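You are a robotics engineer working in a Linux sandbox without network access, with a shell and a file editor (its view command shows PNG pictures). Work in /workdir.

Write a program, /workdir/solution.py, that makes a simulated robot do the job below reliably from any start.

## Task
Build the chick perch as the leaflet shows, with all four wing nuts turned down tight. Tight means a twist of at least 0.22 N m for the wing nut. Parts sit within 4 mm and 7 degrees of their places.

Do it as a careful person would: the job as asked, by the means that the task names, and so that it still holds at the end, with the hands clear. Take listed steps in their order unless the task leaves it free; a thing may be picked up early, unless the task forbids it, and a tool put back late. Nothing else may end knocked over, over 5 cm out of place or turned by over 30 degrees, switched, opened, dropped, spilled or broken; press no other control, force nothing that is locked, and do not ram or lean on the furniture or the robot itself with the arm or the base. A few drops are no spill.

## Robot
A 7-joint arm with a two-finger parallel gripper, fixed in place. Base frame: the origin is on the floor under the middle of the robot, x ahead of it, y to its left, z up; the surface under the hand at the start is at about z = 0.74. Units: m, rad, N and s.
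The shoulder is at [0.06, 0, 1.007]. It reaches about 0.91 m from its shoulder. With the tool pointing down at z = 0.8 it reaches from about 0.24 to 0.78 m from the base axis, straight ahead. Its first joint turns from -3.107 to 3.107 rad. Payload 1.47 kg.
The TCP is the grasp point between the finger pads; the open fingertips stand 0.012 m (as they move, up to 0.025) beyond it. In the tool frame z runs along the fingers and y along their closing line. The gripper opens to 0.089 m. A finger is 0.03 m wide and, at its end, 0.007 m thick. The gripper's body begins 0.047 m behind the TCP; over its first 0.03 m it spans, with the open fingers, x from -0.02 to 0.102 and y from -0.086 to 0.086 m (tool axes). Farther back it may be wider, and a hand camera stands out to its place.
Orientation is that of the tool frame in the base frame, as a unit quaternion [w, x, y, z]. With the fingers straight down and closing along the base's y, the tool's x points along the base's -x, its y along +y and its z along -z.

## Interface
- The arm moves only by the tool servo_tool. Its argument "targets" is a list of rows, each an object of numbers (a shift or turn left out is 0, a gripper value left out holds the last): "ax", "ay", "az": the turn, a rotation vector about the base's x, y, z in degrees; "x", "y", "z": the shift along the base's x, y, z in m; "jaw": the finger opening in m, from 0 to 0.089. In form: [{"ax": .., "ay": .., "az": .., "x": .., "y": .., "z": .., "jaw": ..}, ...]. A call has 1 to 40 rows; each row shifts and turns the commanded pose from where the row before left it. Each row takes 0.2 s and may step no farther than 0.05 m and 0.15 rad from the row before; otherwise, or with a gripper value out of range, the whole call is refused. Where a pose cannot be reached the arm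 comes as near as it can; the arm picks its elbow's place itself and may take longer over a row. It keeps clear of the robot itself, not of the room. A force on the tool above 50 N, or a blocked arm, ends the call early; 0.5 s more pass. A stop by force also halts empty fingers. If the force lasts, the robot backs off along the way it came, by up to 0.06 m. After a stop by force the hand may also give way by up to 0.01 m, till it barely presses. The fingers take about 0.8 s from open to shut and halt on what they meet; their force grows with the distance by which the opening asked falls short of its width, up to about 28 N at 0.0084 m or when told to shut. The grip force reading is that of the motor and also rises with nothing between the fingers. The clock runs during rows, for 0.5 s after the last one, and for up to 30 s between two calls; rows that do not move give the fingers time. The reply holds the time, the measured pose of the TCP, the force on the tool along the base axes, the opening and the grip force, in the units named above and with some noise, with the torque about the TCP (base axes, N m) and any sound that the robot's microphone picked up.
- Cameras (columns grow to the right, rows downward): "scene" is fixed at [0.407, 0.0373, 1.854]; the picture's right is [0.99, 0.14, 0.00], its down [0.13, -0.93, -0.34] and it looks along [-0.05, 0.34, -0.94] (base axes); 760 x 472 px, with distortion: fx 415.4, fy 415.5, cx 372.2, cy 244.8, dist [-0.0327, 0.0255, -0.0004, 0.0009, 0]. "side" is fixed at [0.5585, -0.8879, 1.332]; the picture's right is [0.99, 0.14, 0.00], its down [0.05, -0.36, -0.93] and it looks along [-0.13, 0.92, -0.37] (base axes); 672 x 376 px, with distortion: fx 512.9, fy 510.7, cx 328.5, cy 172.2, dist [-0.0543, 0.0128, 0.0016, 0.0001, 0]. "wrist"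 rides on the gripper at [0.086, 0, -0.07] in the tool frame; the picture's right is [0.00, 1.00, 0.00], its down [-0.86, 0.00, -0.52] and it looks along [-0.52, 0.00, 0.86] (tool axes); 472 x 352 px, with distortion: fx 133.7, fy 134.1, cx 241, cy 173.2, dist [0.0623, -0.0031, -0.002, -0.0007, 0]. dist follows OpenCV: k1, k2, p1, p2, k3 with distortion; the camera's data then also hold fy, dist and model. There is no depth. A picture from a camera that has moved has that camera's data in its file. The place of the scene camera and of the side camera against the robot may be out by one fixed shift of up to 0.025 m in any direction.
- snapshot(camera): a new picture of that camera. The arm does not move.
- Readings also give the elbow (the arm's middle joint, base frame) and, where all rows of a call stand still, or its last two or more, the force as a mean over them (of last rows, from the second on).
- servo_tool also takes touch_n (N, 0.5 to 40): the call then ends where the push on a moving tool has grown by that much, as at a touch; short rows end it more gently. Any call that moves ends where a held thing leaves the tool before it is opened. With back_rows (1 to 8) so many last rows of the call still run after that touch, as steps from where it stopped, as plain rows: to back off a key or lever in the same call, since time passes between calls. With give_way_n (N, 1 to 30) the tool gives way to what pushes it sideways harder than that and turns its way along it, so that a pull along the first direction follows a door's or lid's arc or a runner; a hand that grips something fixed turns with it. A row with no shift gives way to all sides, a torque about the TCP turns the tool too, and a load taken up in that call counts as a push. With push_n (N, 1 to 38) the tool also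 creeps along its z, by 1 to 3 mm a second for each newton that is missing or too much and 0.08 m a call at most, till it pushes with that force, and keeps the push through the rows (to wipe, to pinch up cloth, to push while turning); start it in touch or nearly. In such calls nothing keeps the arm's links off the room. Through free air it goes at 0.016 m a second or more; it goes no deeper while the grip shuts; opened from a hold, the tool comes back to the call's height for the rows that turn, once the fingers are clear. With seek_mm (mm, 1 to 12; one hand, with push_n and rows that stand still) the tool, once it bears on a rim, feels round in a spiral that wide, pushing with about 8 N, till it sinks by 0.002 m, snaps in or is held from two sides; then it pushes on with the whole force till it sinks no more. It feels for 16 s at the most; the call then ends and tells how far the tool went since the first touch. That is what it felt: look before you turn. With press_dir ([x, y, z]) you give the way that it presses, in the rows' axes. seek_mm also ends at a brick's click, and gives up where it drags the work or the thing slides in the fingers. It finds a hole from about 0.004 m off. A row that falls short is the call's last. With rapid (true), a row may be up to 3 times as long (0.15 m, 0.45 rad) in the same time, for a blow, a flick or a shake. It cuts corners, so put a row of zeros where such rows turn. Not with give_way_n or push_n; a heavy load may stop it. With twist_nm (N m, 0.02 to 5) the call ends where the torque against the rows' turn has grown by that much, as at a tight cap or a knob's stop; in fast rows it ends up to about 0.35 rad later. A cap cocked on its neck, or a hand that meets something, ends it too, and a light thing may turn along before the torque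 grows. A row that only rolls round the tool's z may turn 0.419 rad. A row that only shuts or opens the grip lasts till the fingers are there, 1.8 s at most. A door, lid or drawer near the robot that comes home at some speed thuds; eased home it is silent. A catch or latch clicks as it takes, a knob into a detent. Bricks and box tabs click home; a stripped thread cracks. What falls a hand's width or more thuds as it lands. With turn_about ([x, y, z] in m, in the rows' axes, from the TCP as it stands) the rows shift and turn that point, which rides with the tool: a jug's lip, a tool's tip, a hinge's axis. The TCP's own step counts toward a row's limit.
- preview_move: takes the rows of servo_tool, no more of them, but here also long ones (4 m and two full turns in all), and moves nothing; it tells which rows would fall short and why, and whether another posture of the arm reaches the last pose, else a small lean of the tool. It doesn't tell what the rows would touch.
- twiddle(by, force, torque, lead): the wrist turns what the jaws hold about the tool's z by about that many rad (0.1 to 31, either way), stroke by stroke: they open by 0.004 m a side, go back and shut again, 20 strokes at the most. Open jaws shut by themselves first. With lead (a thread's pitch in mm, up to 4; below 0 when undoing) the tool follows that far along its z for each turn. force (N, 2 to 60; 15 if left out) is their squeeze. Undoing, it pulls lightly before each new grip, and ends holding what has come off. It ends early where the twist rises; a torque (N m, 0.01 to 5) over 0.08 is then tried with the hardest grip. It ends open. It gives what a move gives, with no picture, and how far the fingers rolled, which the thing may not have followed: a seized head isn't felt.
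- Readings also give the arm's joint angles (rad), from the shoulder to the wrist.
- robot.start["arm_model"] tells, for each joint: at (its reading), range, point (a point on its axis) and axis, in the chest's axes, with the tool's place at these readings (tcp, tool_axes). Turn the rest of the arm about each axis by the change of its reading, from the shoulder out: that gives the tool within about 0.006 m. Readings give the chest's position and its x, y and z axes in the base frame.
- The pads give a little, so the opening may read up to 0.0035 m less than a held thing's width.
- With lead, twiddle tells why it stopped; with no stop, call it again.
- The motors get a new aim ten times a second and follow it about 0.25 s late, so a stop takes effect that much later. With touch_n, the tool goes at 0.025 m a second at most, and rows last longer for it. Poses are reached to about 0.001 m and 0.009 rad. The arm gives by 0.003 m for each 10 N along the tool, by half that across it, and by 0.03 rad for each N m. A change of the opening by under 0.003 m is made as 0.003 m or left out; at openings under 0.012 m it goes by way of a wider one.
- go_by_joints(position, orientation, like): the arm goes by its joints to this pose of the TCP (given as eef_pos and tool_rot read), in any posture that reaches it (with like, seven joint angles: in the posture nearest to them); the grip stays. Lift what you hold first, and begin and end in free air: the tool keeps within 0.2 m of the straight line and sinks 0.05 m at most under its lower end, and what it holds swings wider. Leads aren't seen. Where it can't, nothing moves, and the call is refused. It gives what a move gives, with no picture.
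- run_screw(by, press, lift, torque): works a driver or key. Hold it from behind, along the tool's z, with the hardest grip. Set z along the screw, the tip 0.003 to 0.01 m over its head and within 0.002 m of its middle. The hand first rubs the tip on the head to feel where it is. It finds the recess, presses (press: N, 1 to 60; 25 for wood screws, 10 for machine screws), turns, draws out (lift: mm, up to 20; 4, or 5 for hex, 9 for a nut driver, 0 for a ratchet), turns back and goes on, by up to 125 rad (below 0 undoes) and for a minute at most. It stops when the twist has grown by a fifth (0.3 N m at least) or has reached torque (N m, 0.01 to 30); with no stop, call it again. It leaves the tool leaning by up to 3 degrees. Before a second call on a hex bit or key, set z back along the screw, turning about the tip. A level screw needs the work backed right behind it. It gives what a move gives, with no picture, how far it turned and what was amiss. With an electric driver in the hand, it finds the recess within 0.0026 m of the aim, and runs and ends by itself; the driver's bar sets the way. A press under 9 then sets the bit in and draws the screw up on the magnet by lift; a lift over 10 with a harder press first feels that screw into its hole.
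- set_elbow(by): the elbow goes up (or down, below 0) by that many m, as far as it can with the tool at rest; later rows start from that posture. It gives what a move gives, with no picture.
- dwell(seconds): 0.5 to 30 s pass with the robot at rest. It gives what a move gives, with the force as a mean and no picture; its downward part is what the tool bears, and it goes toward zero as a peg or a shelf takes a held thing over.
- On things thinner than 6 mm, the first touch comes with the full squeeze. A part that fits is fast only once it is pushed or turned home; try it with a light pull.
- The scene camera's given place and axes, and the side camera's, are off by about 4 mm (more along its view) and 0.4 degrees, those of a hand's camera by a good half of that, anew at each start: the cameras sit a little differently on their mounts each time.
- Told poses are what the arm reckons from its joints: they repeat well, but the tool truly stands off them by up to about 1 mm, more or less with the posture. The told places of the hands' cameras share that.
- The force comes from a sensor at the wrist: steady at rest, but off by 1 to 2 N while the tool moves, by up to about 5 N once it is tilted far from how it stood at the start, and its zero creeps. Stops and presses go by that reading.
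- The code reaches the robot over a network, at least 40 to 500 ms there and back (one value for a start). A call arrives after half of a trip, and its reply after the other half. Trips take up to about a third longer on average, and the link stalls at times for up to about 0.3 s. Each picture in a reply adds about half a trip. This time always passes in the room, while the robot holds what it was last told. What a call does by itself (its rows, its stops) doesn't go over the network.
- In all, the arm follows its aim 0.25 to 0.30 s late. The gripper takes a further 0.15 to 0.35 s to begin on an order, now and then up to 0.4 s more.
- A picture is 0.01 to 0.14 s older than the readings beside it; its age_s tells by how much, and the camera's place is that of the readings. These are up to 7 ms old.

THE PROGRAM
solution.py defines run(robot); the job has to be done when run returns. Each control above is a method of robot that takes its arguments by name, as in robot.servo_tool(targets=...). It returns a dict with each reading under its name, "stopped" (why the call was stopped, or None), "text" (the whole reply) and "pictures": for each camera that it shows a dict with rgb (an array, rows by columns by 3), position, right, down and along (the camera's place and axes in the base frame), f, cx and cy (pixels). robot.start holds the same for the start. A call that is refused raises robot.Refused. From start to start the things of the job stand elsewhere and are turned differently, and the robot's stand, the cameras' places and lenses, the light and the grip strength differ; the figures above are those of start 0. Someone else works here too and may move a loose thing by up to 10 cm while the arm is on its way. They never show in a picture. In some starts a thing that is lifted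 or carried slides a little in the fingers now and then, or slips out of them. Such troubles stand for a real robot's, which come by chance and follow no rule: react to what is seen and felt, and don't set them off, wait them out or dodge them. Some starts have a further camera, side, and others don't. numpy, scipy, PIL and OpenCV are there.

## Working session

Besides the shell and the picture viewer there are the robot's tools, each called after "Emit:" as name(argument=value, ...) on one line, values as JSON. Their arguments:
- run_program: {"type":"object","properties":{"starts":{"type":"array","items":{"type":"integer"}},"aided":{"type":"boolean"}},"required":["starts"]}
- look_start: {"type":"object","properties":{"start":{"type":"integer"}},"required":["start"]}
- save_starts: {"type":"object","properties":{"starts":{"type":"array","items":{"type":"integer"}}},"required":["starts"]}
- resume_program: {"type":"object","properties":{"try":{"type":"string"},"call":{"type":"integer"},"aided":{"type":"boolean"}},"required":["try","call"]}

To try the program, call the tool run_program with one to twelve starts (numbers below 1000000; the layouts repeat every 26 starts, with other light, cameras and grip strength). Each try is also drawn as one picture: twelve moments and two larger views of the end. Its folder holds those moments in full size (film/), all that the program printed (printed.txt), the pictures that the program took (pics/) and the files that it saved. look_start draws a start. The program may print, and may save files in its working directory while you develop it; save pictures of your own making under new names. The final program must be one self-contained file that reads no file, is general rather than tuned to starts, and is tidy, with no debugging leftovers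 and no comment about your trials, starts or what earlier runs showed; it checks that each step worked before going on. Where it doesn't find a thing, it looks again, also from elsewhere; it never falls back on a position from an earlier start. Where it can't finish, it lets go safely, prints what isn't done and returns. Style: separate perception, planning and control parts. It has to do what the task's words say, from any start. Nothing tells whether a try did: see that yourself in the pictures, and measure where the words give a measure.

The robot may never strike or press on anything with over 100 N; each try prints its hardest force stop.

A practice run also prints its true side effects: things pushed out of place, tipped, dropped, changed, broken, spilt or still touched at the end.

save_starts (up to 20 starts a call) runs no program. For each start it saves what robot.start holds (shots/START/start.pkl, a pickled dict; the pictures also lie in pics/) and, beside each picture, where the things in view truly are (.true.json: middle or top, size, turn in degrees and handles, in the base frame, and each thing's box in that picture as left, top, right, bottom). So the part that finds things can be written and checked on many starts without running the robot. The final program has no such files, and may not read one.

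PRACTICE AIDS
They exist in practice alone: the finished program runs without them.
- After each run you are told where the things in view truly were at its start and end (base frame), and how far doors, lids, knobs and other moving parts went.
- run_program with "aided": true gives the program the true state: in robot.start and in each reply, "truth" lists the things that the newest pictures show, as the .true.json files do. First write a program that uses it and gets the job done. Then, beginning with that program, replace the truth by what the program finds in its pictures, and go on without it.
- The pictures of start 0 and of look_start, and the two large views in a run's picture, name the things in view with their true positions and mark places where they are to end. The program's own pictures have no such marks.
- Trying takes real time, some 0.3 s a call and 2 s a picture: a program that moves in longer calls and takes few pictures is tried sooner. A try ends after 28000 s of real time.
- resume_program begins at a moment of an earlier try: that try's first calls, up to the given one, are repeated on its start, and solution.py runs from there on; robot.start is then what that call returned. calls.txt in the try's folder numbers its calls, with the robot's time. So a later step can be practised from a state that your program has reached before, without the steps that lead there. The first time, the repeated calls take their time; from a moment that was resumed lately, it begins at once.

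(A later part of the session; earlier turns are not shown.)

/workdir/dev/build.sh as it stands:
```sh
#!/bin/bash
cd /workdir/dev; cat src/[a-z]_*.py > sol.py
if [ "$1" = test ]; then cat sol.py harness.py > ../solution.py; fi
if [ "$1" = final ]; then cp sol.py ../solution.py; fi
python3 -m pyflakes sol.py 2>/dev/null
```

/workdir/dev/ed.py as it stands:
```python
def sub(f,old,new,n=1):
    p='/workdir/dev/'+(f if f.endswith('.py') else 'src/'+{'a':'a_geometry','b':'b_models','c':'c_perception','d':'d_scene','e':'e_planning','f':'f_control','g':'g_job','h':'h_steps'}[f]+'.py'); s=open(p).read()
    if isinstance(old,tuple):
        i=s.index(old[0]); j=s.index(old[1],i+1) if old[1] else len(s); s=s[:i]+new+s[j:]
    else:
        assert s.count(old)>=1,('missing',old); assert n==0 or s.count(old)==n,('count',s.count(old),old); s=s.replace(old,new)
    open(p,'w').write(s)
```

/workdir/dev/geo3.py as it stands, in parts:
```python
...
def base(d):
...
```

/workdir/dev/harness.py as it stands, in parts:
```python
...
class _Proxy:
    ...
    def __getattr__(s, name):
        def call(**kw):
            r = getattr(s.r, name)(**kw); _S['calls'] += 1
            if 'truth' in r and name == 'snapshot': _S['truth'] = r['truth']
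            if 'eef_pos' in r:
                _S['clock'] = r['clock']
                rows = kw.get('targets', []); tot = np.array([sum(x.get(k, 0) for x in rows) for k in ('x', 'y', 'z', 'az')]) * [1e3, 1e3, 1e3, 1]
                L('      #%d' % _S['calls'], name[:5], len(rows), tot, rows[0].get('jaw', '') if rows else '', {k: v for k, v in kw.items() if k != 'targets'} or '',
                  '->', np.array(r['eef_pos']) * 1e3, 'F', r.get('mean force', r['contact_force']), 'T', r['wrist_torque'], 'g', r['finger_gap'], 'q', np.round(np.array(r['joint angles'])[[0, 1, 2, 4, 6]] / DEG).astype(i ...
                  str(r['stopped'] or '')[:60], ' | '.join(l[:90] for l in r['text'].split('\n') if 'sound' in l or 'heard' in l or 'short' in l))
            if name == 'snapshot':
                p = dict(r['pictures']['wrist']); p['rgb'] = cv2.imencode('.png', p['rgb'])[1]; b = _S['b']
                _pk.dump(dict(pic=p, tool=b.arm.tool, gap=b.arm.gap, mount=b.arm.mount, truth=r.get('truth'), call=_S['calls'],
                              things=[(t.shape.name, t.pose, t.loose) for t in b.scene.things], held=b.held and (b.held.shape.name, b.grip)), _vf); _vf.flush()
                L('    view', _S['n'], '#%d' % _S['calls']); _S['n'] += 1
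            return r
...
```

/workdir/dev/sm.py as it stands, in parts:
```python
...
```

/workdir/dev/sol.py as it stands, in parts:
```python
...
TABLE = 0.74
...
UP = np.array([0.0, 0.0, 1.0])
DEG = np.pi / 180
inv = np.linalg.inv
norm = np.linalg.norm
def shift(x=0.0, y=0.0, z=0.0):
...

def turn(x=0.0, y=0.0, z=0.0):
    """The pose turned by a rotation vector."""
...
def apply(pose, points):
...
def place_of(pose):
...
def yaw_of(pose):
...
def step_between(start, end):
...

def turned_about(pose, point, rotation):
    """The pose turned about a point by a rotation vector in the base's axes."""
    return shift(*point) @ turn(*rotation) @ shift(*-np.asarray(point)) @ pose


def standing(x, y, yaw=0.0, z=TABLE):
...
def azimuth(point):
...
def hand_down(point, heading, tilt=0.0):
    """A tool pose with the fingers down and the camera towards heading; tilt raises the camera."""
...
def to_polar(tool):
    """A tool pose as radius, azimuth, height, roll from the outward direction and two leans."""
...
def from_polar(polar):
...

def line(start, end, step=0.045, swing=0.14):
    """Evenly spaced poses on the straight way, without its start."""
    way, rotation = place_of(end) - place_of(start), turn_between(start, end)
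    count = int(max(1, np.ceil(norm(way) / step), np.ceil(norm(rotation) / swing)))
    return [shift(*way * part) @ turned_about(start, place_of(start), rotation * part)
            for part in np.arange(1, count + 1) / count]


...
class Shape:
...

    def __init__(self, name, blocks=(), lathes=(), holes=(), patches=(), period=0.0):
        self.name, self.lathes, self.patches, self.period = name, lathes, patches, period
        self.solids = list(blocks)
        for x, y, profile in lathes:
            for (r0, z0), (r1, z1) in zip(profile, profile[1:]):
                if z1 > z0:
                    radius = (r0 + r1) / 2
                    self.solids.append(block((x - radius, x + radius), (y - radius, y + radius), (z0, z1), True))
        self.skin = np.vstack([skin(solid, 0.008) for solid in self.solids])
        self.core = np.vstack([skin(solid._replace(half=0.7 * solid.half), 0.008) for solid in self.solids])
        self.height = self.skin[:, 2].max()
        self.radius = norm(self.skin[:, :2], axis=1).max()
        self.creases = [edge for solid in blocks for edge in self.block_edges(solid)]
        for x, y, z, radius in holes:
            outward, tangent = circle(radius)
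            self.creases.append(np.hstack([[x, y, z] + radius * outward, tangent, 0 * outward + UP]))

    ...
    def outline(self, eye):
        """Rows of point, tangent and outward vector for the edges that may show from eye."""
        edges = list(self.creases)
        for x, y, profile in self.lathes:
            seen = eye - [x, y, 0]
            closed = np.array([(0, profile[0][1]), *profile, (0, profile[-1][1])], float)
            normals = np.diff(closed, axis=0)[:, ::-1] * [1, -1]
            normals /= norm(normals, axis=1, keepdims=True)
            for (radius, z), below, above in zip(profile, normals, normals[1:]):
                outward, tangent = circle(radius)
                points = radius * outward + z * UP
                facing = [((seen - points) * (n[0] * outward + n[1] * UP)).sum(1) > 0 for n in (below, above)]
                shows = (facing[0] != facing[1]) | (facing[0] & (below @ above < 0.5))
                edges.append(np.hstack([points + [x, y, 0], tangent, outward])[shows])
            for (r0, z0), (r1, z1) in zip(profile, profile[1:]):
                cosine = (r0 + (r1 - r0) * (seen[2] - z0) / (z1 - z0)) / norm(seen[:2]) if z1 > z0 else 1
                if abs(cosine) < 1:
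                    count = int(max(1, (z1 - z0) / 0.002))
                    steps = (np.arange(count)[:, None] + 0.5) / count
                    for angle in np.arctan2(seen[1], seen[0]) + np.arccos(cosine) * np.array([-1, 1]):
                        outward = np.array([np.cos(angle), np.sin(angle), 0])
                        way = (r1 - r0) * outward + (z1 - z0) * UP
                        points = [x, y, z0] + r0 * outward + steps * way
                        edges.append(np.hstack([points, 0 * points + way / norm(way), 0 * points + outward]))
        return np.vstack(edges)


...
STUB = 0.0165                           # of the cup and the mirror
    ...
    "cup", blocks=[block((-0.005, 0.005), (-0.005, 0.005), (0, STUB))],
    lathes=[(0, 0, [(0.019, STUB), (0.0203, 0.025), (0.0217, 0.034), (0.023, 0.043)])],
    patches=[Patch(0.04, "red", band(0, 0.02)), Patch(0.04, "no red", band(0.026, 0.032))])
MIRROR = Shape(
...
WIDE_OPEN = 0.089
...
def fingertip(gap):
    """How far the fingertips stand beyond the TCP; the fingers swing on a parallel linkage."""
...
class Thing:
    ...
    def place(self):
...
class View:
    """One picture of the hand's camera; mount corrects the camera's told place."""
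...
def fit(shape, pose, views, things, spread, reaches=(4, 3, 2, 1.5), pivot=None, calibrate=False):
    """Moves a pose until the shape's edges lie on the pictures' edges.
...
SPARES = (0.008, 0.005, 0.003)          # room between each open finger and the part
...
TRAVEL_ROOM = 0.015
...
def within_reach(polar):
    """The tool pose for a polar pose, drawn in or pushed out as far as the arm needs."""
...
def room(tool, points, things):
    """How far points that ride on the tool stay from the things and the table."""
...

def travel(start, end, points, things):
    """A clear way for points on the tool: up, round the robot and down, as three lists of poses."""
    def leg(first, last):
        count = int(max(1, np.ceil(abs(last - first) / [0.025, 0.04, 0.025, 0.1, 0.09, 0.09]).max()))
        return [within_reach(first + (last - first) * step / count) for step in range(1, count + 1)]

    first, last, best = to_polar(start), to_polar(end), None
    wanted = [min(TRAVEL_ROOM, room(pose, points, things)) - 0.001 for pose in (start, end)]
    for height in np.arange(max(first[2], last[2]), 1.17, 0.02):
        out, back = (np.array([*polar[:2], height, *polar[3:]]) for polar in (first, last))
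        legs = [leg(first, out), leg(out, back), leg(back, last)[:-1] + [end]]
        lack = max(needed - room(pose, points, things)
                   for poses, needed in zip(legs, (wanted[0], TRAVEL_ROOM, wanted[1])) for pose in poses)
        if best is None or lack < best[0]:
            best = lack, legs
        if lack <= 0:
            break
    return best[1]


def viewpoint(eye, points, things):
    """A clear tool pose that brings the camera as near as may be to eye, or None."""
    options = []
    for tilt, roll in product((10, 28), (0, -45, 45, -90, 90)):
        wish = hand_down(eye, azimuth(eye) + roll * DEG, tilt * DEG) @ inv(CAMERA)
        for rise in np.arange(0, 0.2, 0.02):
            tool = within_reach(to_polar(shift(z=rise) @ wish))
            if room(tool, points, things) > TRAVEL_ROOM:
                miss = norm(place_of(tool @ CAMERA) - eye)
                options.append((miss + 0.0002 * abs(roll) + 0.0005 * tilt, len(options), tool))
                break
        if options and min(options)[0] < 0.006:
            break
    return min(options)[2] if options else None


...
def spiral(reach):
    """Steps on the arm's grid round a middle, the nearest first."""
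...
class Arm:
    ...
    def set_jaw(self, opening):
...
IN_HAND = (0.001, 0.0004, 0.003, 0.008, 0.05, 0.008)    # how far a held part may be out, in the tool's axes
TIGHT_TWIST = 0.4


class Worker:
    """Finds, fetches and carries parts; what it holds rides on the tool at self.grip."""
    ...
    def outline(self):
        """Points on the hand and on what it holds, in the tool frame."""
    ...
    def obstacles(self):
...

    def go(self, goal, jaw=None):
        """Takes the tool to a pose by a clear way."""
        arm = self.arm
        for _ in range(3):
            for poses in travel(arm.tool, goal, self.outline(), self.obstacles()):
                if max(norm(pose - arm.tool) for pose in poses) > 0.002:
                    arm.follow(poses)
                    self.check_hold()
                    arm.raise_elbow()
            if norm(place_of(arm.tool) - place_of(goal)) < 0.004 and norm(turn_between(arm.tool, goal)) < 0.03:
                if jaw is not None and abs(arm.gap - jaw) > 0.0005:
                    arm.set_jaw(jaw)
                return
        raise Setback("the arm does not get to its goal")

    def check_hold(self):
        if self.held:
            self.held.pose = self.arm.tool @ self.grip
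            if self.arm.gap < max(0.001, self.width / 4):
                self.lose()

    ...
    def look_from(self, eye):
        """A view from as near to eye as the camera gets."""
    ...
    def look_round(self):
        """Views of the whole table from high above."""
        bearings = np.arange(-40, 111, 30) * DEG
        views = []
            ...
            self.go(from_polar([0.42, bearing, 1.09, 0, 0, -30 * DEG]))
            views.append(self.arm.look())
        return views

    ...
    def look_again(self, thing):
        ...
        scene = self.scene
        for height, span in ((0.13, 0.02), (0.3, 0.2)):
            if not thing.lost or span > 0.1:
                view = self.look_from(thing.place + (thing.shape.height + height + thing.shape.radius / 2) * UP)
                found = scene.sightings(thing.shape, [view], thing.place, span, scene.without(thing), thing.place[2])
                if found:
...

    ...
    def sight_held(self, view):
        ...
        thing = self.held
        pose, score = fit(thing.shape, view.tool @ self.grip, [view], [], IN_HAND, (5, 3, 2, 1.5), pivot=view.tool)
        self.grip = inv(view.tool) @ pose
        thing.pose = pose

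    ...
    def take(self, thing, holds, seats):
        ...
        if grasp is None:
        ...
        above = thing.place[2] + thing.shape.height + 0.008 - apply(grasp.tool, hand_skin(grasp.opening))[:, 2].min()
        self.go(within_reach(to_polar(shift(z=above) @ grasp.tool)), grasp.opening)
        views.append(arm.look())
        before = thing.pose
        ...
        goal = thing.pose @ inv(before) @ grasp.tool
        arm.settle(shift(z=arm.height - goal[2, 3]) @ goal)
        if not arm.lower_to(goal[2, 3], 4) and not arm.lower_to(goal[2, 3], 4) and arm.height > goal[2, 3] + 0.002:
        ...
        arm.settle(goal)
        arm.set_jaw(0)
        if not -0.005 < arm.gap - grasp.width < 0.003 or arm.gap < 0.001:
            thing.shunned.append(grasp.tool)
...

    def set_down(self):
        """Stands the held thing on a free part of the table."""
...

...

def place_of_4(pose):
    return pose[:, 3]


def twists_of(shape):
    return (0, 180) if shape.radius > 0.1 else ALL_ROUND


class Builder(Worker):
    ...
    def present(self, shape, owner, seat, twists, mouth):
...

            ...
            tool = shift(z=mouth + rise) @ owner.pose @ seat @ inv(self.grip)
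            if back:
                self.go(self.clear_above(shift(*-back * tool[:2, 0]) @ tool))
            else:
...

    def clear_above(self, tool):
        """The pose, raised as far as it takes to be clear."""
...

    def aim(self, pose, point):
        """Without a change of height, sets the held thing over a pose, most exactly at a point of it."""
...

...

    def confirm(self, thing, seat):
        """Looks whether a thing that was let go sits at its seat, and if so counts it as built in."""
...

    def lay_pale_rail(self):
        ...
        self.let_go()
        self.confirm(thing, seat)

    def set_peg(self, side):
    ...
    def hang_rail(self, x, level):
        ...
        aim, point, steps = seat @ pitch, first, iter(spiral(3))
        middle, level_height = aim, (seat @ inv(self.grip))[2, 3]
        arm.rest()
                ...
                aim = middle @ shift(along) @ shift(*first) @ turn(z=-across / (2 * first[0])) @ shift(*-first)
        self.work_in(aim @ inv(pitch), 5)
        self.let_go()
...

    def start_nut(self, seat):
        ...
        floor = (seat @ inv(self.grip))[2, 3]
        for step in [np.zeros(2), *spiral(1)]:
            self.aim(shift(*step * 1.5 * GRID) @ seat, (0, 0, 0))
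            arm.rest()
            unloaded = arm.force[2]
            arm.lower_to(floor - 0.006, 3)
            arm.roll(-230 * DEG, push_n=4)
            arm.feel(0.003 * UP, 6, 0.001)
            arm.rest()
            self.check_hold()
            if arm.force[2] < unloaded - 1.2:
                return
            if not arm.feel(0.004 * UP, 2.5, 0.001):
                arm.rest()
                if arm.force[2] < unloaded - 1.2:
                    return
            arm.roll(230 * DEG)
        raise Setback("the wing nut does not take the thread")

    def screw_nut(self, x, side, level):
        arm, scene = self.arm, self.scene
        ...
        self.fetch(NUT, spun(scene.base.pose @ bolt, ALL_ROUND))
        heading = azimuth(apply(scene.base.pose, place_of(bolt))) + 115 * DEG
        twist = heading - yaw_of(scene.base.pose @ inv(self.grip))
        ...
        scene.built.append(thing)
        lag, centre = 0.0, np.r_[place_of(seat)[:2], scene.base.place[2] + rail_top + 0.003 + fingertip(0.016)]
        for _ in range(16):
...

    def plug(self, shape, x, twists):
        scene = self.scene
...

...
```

```bash
cd /workdir/dev; cat > src/f_control.py <<'E'


# ======================================================================================
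# Control
# ======================================================================================

GRID = 0.00104                          # the arm comes to rest in steps of about this length
SLACK = np.repeat([0.0006, 0.33 * DEG], 3)      # so it stands at most this far from its commanded pose
STILL = np.zeros(6)


class Setback(Exception):
    """A step did not work out this time."""


class Arm:
    """The arm, its gripper and its camera. tool is the measured pose and aim the commanded one."""

    def __init__(self, robot):
        self.robot = robot
        self.mount = np.eye(4)
        self.note(robot.start)

    def note(self, reply, aim=None):
        w, x, y, z = reply["tool_rot"]
        self.tool = shift(*reply["eef_pos"])
        self.tool[:3, :3] = Rotation.from_quat([x, y, z, w]).as_matrix()
        self.aim = self.tool if aim is None else stepped(self.tool, np.clip(step_between(self.tool, aim), -SLACK, SLACK))
        self.gap = reply["finger_gap"]
        self.force = np.array(reply.get("mean force", reply["contact_force"]))
        self.torque = np.array(reply["wrist_torque"])
        self.joints = np.array(reply["joint angles"])
        self.stopped = bool(reply["stopped"])

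    @property
    def height(self):
        return self.tool[2, 3]

    def send(self, rows, **options):
        """Runs rows, each a step or an opening of the fingers; False if something stopped them."""
        for first in range(0, len(rows), 40):
            targets, aim = [], self.aim
            for row in rows[first:first + 40]:
                if np.ndim(row):
                    targets.append(dict(zip(("x", "y", "z", "ax", "ay", "az"), (row * np.repeat([1, 1 / DEG], 3)).tolist())))
                    aim = stepped(aim, row)
                else:
                    targets.append({"jaw": float(min(row, WIDE_OPEN))})
            self.note(self.robot.servo_tool(targets=targets, **options), aim)
            if self.stopped:
                return False
        return True

    def follow(self, *legs):
        """Goes through lists of poses, with a pause at the end of each."""
        rows, last = [], self.aim
        for poses in legs:
            for goal in poses:
                for pose in line(last, goal):
                    rows.append(step_between(last, pose))
                    last = pose
            rows += [STILL] * 2
        return self.send(rows)

    def settle(self, goal):
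        """Closes what small gap is left to a goal."""
        for _ in range(2):
            step = step_between(self.aim, goal)
            if (abs(step) > SLACK / 3).any():
                self.send([*pieces(step, 0.015, 0.06), STILL])

    def feel(self, way, touch, pace=0.002):
        """Moves straight along way until the push has grown by touch; False if it did."""
        return self.send(pieces(np.r_[way, 0, 0, 0], pace), touch_n=touch)

    def lower_to(self, height, touch, pace=0.002):
        return self.feel(min(height - self.aim[2, 3], 0) * UP, touch, pace)

    def rolling(self, angle, pace=0.4):
        """The rows that roll a downward tool, anticlockwise from above."""
        return pieces(np.r_[0, 0, 0, angle * UP], swing=pace)

    def rest(self):
        """Stands still for a steady reading of the force and the torque."""
        self.send([STILL] * 3)

    def unwind(self):
        """Goes to a high pose in the posture that has the elbow up and the wrist unrolled."""
        self.send([WIDE_OPEN, *pieces(np.r_[max(0.0, 1.09 - self.height) * UP, 0, 0, 0])])
        bearing = azimuth(place_of(self.tool))
        goal = from_polar([0.4, bearing, 1.09, 0, 0, 0])
        x, y, z, w = Rotation.from_matrix(goal[:3, :3]).as_quat()
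        self.note(self.robot.go_by_joints(position=place_of(goal).tolist(), orientation=[w, x, y, z],
                                          like=[bearing, -0.2, 0, 1.9, 0, 1.4, 0]))

    def raise_elbow(self):
        """Brings an elbow that has drifted sideways back over the arm."""
        if abs(self.joints[2]) > 0.5:
            self.note(self.robot.set_elbow(by=0.1), self.aim)

    def look(self):
        return View(self.robot.snapshot(camera="wrist")["pictures"]["wrist"], self.tool, self.gap, self.mount)
E
python3 - <<'E'
from ed import sub
sub('a','''def turned_about(''','''def stepped(pose, step):
    return shift(*step[:3]) @ turned_about(pose, place_of(pose), step[3:])


def pieces(step, length=0.045, swing=0.14):
    """A step cut into equal ones that are no longer and turn no farther than given."""
    count = int(max(1, np.ceil(norm(step[:3]) / length), np.ceil(norm(step[3:]) / swing)))
    return [step / count] * count


def turned_about(''')
sub('a',('def line(',None),'''def line(start, end):
    """Evenly spaced poses on the straight way, without its start."""
    steps = pieces(step_between(start, end))
    return [stepped(start, step * (index + 1)) for index, step in enumerate(steps)]
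''')
sub('b','''    def __init__(self, name, blocks=(), lathes=(), holes=(), patches=(), period=0.0):
        self.name, self.lathes, self.patches, self.period = name, lathes, patches, period
''','''    def __init__(self, name, blocks=(), lathes=(), holes=(), patches=(), period=0.0, sharp=True):
        self.name, self.lathes, self.patches, self.period, self.sharp = name, lathes, patches, period, sharp
''')
sub('b','(facing[0] & (below @ above < 0.5))','(facing[0] & (below @ above < 0.5) & self.sharp)')
sub('b','''    lathes=[(0, 0, [(0.019, STUB), (0.0203, 0.025), (0.0217, 0.034), (0.023, 0.043)])],
''','''    lathes=[(0, 0, [(0.019, STUB), (0.0203, 0.025), (0.0217, 0.034), (0.023, 0.043), (0.021, 0.043), (0.02, 0.036)])],
    sharp=False,
''')
sub('e',('def travel','def viewpoint'),'''def travel(start, end, points, things):
    """A clear way for points on the tool: up, round the robot and down, as lists of poses."""
    def leg(first, last):
        count = int(np.ceil(abs(last - first) / [0.03, 0.05, 0.03, 0.11, 0.09, 0.09] - 0.05).max())
        return [within_reach(first + (last - first) * step / count) for step in range(1, count + 1)]

    first, last, best = to_polar(start), to_polar(end), None
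    needed = [min(TRAVEL_ROOM, room(start, points, things)) - 0.001, TRAVEL_ROOM,
              min(TRAVEL_ROOM, room(end, points, things)) - 0.001]
    for height in np.arange(max(first[2], last[2]), 1.17, 0.02):
        out, back = (np.array([*polar[:2], height, *polar[3:]]) for polar in (first, last))
        legs = [leg(first, out), leg(out, back), leg(back, last)]
        lack = max((least - room(pose, points, things) for poses, least in zip(legs, needed) for pose in poses), default=0)
        if best is None or lack < best[0]:
            best = lack, legs
        if lack <= 0:
            break
    legs = [poses for poses in best[1] if poses] or [[end]]
    legs[-1][-1] = end
    return legs


''')
sub('e','''    for tilt, roll in product((10, 28), (0, -45, 45, -90, 90)):''','''    tilts = (28, 10) if eye[2] > TABLE + 0.22 else (10, 28)
    for tilt, roll in product(tilts, (0, -45, 45, -90, 90)):''')
sub('e','0.0005 * tilt','0.0005 * abs(tilt - tilts[0])')
sub('g',('    def go(self','    def check_hold'),'''    def go(self, goal):
        """Takes the tool to a pose by a clear way."""
        arm = self.arm
        for _ in range(3):
            arm.follow(*travel(arm.aim, goal, self.outline(), self.obstacles()))
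            self.check_hold()
            arm.raise_elbow()
            if (abs(step_between(arm.tool, goal)) < 6 * SLACK).all():
                return
        raise Setback("the arm does not get to its goal")

''')
sub('g','''        for height, span in ((0.13, 0.02), (0.3, 0.2)):
            if not thing.lost or span > 0.1:
                view = self.look_from(thing.place + (thing.shape.height + height + thing.shape.radius / 2) * UP)
''','''        for height, span in ((0.115, 0.02), (0.25, 0.2)):
            if not thing.lost or span > 0.1:
                view = self.look_from(thing.place + (thing.shape.height + height + 0.9 * thing.shape.radius) * UP)
''')
sub('g','''        pose, score = fit(thing.shape, view.tool @ self.grip, [view], [], IN_HAND, (5, 3, 2, 1.5), pivot=view.tool)
''','''        spread = (0.0005, 0.0002, 0.003, 0, 0, 0)
        if thing.shape.radius > 0.1:
            spread = (0.001, 0.0004, 0.003, 0.005, 0.03, 0.005)
        pose, score = fit(thing.shape, view.tool @ self.grip, [view], [], spread, (5, 3, 2, 1.5), pivot=view.tool)
''')
sub('g',('FLAT = ','TIGHT_TWIST'),'')
sub('g',('        self.go(within_reach(to_polar(shift(z=above)','        views.append(arm.look())'),'''        self.go(within_reach(to_polar(shift(z=above) @ grasp.tool)))
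        arm.send([grasp.opening])
''')
sub('g',('        arm.settle(shift(z=arm.height - goal[2, 3]) @ goal)','    def set_down'),'''        arm.settle(shift(z=arm.aim[2, 3] - goal[2, 3]) @ goal)
        retreat = pieces(np.r_[above * UP, 0, 0, 0], 0.01)
        if not any(arm.lower_to(goal[2, 3], 4, 0.003) for _ in range(2)) and arm.height > goal[2, 3] + 0.002:
            thing.shunned.append(grasp.tool)
            arm.send(retreat)
            raise Setback(f"the hand met something on its way to the {thing.shape.name}")
        arm.send([0.0])
        if not -0.005 < arm.gap - grasp.width < 0.003 or arm.gap < 0.001:
            thing.shunned.append(grasp.tool)
            arm.send([grasp.opening, *retreat])
            raise Setback(f"the fingers did not close well on the {thing.shape.name}")
        miss = apply(inv(arm.tool), place_of(goal))         # the pads make up for it only along their closing line
        self.held, self.width, self.grip = thing, grasp.width, shift(miss[0], 0, miss[2]) @ grasp.grip
        arm.feel(0.025 * UP, 8, 0.005)
        self.check_hold()
        return True

    def let_go(self):
        """Opens the fingers a little and lifts them off the thing."""
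        arm, thing = self.arm, self.held
        thing.pose, self.held = arm.tool @ self.grip, None
        arm.send([arm.gap + 2 * SPARES[1] + 0.001])
        top = apply(thing.pose, thing.shape.skin)[:, 2].max()
        arm.feel(max(0.005, top + 0.012 - apply(arm.tool, self.outline())[:, 2].min()) * UP, 5, 0.005)

''')
sub('g',('def place_of_4','def twists_of'),'')
sub('g',('            if back:\n','            views.append'),'''            self.go(self.clear_above(shift(*-back * tool[:2, 0]) @ tool) if back else tool)
''')
sub('g',('    def aim(self','    def confirm'),'''    def hover(self, pose, point=(0, 0, 0), lift=0.0):
        """Lifts the held thing a little and sets it over a pose, most exactly at a point of it."""
        arm = self.arm
        tool = pose @ inv(self.grip)
        tool[2, 3] = arm.aim[2, 3] + lift
        if lift:
            arm.follow([shift(z=lift) @ arm.aim], [tool])
        arm.settle(tool)
        lever = apply(self.grip, point)
        arm.settle(shift(*((tool - arm.tool)[:2, :3] @ lever)) @ tool)

    def work_in(self, seat, touch, near=0.004):
        """Lowers the held thing to its seat, and feels round for the way on wherever it is held up."""
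        arm = self.arm
        floor = (seat @ inv(self.grip))[2, 3]
        aim, least, lift = seat, np.inf, 0.0
        while True:
            self.hover(aim, lift=lift)
            arm.lower_to(floor - 0.003, touch)
            if near < arm.height - floor < least - 0.004:
                arm.lower_to(floor - 0.003, touch + 2, 0.001)
            self.check_hold()
            left = arm.height - floor
            if left <= near:
                return
            if left < least - 0.004:
                middle, least, steps = aim, left, iter(spiral(3))
            step, lift = next(steps, None), 0.003
            if step is None:
                raise Setback(f"the {self.held.shape.name} does not go in")
            aim = shift(*step * GRID) @ middle

''')
sub('g',('        arm.set_jaw(0)\n        arm.settle(shift(z=0.022)','        self.confirm(thing, seat)\n        if proud'),'''        arm.send([0.0, *pieces(step_between(arm.aim, shift(z=0.02) @ press), 0.01)])
        arm.lower_to(press[2, 3] - 0.006, 14)
        proud = arm.height - press[2, 3]
        arm.send([*pieces(np.r_[0.02 * UP, 0, 0, 0], 0.01), 0.04])
''')
sub('g',('        middle, level_height = aim','        self.work_in(aim @ inv(pitch), 5)'),'''        middle, floor, lift = aim, (seat @ inv(self.grip))[2, 3], 0.0
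        unloaded = arm.torque
        while True:
            self.hover(aim, point, lift)
            arm.lower_to(floor + 0.01, 3)
            self.check_hold()
            if arm.height < floor + 0.013:
                break
            if point is first:
                arm.send([np.r_[-GRID * UP, 0, 0, 0], STILL, STILL])
                if (arm.torque - unloaded) @ np.cross(seat[:3, :3] @ first, UP) < 0:
                    middle, point, steps = aim, -first, iter(spiral(3))
            step, lift = next(steps, None), 0.003
            if step is None:
                raise Setback("the rail does not go over the bolts")
            along, across = (seat[:2, :2].T @ step) * GRID
            if point is first:
                aim = shift(*step * GRID) @ middle
            else:
                aim = middle @ shift(along) @ shift(*first) @ turn(z=-across / (2 * first[0])) @ shift(*-first)
''')
sub('g',('        for step in [np.zeros(2)','    def screw_nut'),'''        for step in [np.zeros(2), *spiral(1)]:
            self.hover(shift(*step * 1.5 * GRID) @ seat)
            arm.rest()
            pulled = arm.force[2] - 1.2
            arm.lower_to(floor - 0.006, 3)
            arm.send(arm.rolling(-230 * DEG), push_n=4)
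            for way, touch in ((0.003, 6), (0.004, 2.5)):
                arm.feel(way * UP, touch, 0.001)
                arm.rest()
                self.check_hold()
                if arm.force[2] < pulled:
                    return
            arm.send(arm.rolling(230 * DEG))
        raise Setback("the wing nut does not take the thread")

''')
sub('g','+ 115 * DEG','+ 150 * DEG')
sub('g',('        lag, centre = 0.0','    def plug'),'''        centre = np.r_[place_of(seat)[:2], scene.base.place[2] + rail_top + 0.003 + fingertip(0.016)]
        arm.send([CLEAR_OF_WINGS])
        arm.settle(hand_down(centre, yaw_of(arm.aim)))
        back = np.pi
        for _ in range(16):
            if not arm.send([CLEAR_OF_WINGS, *arm.rolling(back), STILL, ROUND_THE_HUB, *arm.rolling(-np.pi - WING_LAG)],
                            twist_nm=0.15):
                break
            back = np.pi + WING_LAG
        else:
            raise Setback("the wing nut does not come to its seat")
        arm.send([CLEAR_OF_WINGS, *arm.rolling(WING_LAG), STILL, 0.0])
        arm.send(arm.rolling(-60 * DEG, 2 * DEG), twist_nm=TIGHT_TWIST)
        arm.send([CLEAR_OF_WINGS])
        thing.pose = standing(*centre[:2], yaw_of(arm.tool), scene.base.place[2] + rail_top)
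        arm.feel(0.03 * UP, 5, 0.005)

''')
sub('g','TIGHT_TWIST = 0.4\n','''TIGHT_TWIST = 0.4
CLEAR_OF_WINGS, ROUND_THE_HUB = 0.048, 0.021            # openings of the fingers about a wing nut
WING_LAG = 33 * DEG                                     # how far pads round the hub turn before they meet the wings
''')
sub('harness.py',"rows[0].get('jaw', '') if rows else ''","[x['jaw'] for x in rows if 'jaw' in x] or ''")
E
./build.sh test; grep -n "set_jaw\|arm.rise\|arm.roll(\|self.aim(" sol.py
```

```text
(no output)
```

Emit:
run_program(starts=[1,20], aided=true)

```text
start 1: the program ran to its end; ended at 1243 s after 548 calls; force stops 1, the hardest at 50 N; side effects: none; picture: runs/023_start1/film.png
truly, at the start (base frame, m): pale rail middle [0.523, 0.379, 0.749], turned -5.0 degrees; stained rail middle [0.466, 0.452, 0.749], turned -2.0 degrees; stained rail middle [0.466, 0.592, 0.749], turned -168.0 degrees; round spacer middle [0.37, -0.092, 0.762], turned 99.0 degrees; round spacer middle [0.69, -0.259, 0.762], turned -168.0 degrees; round spacer middle [0.335, -0.308, 0.762], turned 122.0 degrees; round spacer middle [0.457, -0.224, 0.762], turned -41.0 degrees; round spacer middle [0.666, -0.335, 0.762], turned -70.0 degrees; round spacer middle [0.67, -0.179, 0.762], turned -126.0 degrees; wooden peg middle [0.533, -0.123, 0.77], turned -156.0 degrees; wooden peg middle [0.374, -0.219, 0.767], turned 104.0 degrees; treat cup middle [0.565, -0.2, 0.784], turned -90.0 degrees; small mirror middle [0.565, -0.275, 0.806], turned 0.0 degrees; wing nut middle [0.465, -0.099, 0.75], turned 95.0 degrees; wing nut middle [0.631, -0.265, 0.75], turned 91.0 degrees; wing nut middle [0.29, 0.043, 0.75], turned -53.0 degrees
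truly, at the end (base frame, m): pale rail middle [0.38, 0.152, 0.779], turned 90.0 degrees; stained rail middle [0.464, 0.151, 0.832], turned 90.0 degrees; stained rail middle [0.55, 0.151, 0.877], turned 90.0 degrees; round spacer middle [0.464, 0.026, 0.8], turned 143.0 degrees; round spacer middle [0.55, 0.025, 0.845], turned -153.0 degrees; round spacer middle [0.465, 0.276, 0.8], turned -163.0 degrees; round spacer middle [0.55, 0.276, 0.845], turned -11.0 degrees; round spacer middle [0.549, 0.026, 0.8], turned -51.0 degrees; round spacer middle [0.549, 0.276, 0.8], turned -70.0 degrees; wooden peg middle [0.38, 0.276, 0.779], turned -103.0 degrees; wooden peg middle [0.379, 0.026, 0.779], turned 136.0 degrees; treat cup middle [0.464, 0.152, 0.846], turned 0.0 degrees; small mirror middle [0.549, 0.151, 0.913], turned -90.0 degrees; wing nut middle [0.464, 0.275, 0.852], turned -25.0 degrees; wing nut middle [0.549, 0.275, 0.897], turned -28.0 degrees; wing nut middle [0.464, 0.025, 0.852], turned 129.0 degrees
#396 take the wing nut is no longer where it was
#403 take the arm does not get to its goal
The chick perch is built.
cpu 36 s, views 138, calls 548

start 20: the program ran to its end; ended at 195 s after 100 calls; force stops 0; side effects: none; picture: runs/023_start20/film.png
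truly, at the start (base frame, m): pale rail middle [0.446, 0.307, 0.749], turned 0.0 degrees; stained rail middle [0.492, 0.398, 0.749], turned 12.0 degrees; stained rail middle [0.464, 0.55, 0.749], turned 0.0 degrees; round spacer middle [0.387, -0.199, 0.762], turned -27.0 degrees; round spacer middle [0.485, -0.29, 0.762], turned -45.0 degrees; round spacer middle [0.601, -0.412, 0.762], turned 136.0 degrees; round spacer middle [0.291, -0.06, 0.762], turned 51.0 degrees; round spacer middle [0.456, -0.153, 0.762], turned -76.0 degrees; round spacer middle [0.723, -0.115, 0.762], turned 80.0 degrees; wooden peg middle [0.292, 0.023, 0.767], turned -56.0 degrees; wooden peg middle [0.284, -0.15, 0.767], turned 43.0 degrees; treat cup middle [0.565, -0.25, 0.784], turned -90.0 degrees; small mirror middle [0.565, -0.325, 0.806], turned 0.0 degrees; wing nut middle [0.69, -0.322, 0.75], turned 111.0 degrees; wing nut middle [0.347, -0.381, 0.75], turned 24.0 degrees; wing nut middle [0.615, -0.109, 0.75], turned -169.0 degrees
truly, at the end (base frame, m): pale rail middle [0.446, 0.307, 0.749], turned 0.0 degrees; stained rail middle [0.492, 0.398, 0.749], turned 12.0 degrees; stained rail middle [0.464, 0.55, 0.749], turned 0.0 degrees; round spacer middle [0.387, -0.199, 0.762], turned -27.0 degrees; round spacer middle [0.485, -0.29, 0.762], turned -45.0 degrees; round spacer middle [0.601, -0.412, 0.762], turned 136.0 degrees; round spacer middle [0.291, -0.06, 0.762], turned 51.0 degrees; round spacer middle [0.456, -0.153, 0.762], turned -76.0 degrees; round spacer middle [0.723, -0.115, 0.762], turned 80.0 degrees; wooden peg middle [0.292, 0.023, 0.767], turned -56.0 degrees; wooden peg middle [0.284, -0.15, 0.767], turned 43.0 degrees; treat cup middle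 [0.565, -0.25, 0.784], turned -90.0 degrees; small mirror middle [0.565, -0.325, 0.806], turned 0.0 degrees; wing nut middle [0.69, -0.322, 0.75], turned 111.0 degrees; wing nut middle [0.347, -0.381, 0.75], turned 24.0 degrees; wing nut middle [0.615, -0.109, 0.75], turned -169.0 degrees
#79 take the hand met something on its way to the pale rail
#83 look_again the pale rail is not to be seen
#87 look_again the pale rail is not to be seen
#91 look_again the pale rail is not to be seen
#95 look_again the pale rail is not to be seen
#99 look_again the pale rail is not to be seen
Stopped: the pale rail is not to be seen. Not done: lay the pale rail in the notches; set the right peg; set the left peg; put the first rear right spacer on its bolt; put the first rear left spacer on its bolt; put the front right spacer on its bolt; put the front left spacer on its bolt; put the second rear right spacer on its bolt; put the second rear left spacer on its bolt; put the front stained rail on its bolts; put the rear stained rail on its bolts; turn the front right wing nut down tight; turn the front left wing nut down tight; turn the rear right wing nut down tight; turn the rear left wing nut down tight; put the cup in the front rail; put the mirror in the rear rail.
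cpu 13 s, views 42, calls 100
```

```bash
cd /workdir/dev; python3 sm.py 023
```

```text
023_start1 S52/0 pale17/1 peg17/1 peg24/4 sp15/1 sp15/1 sp11/1 sp12/1 sp13/1 sp11/1 rail19/1 rail16/1 nut32/1 nut29/1 nut4/0! nut5/0! nut44/2 nut45/2 plug14/1 plug15/1
023_start20 S39/0 pale8/2! pale2/0! pale2/0! pale2/0! pale2/0! pale3/0!
```

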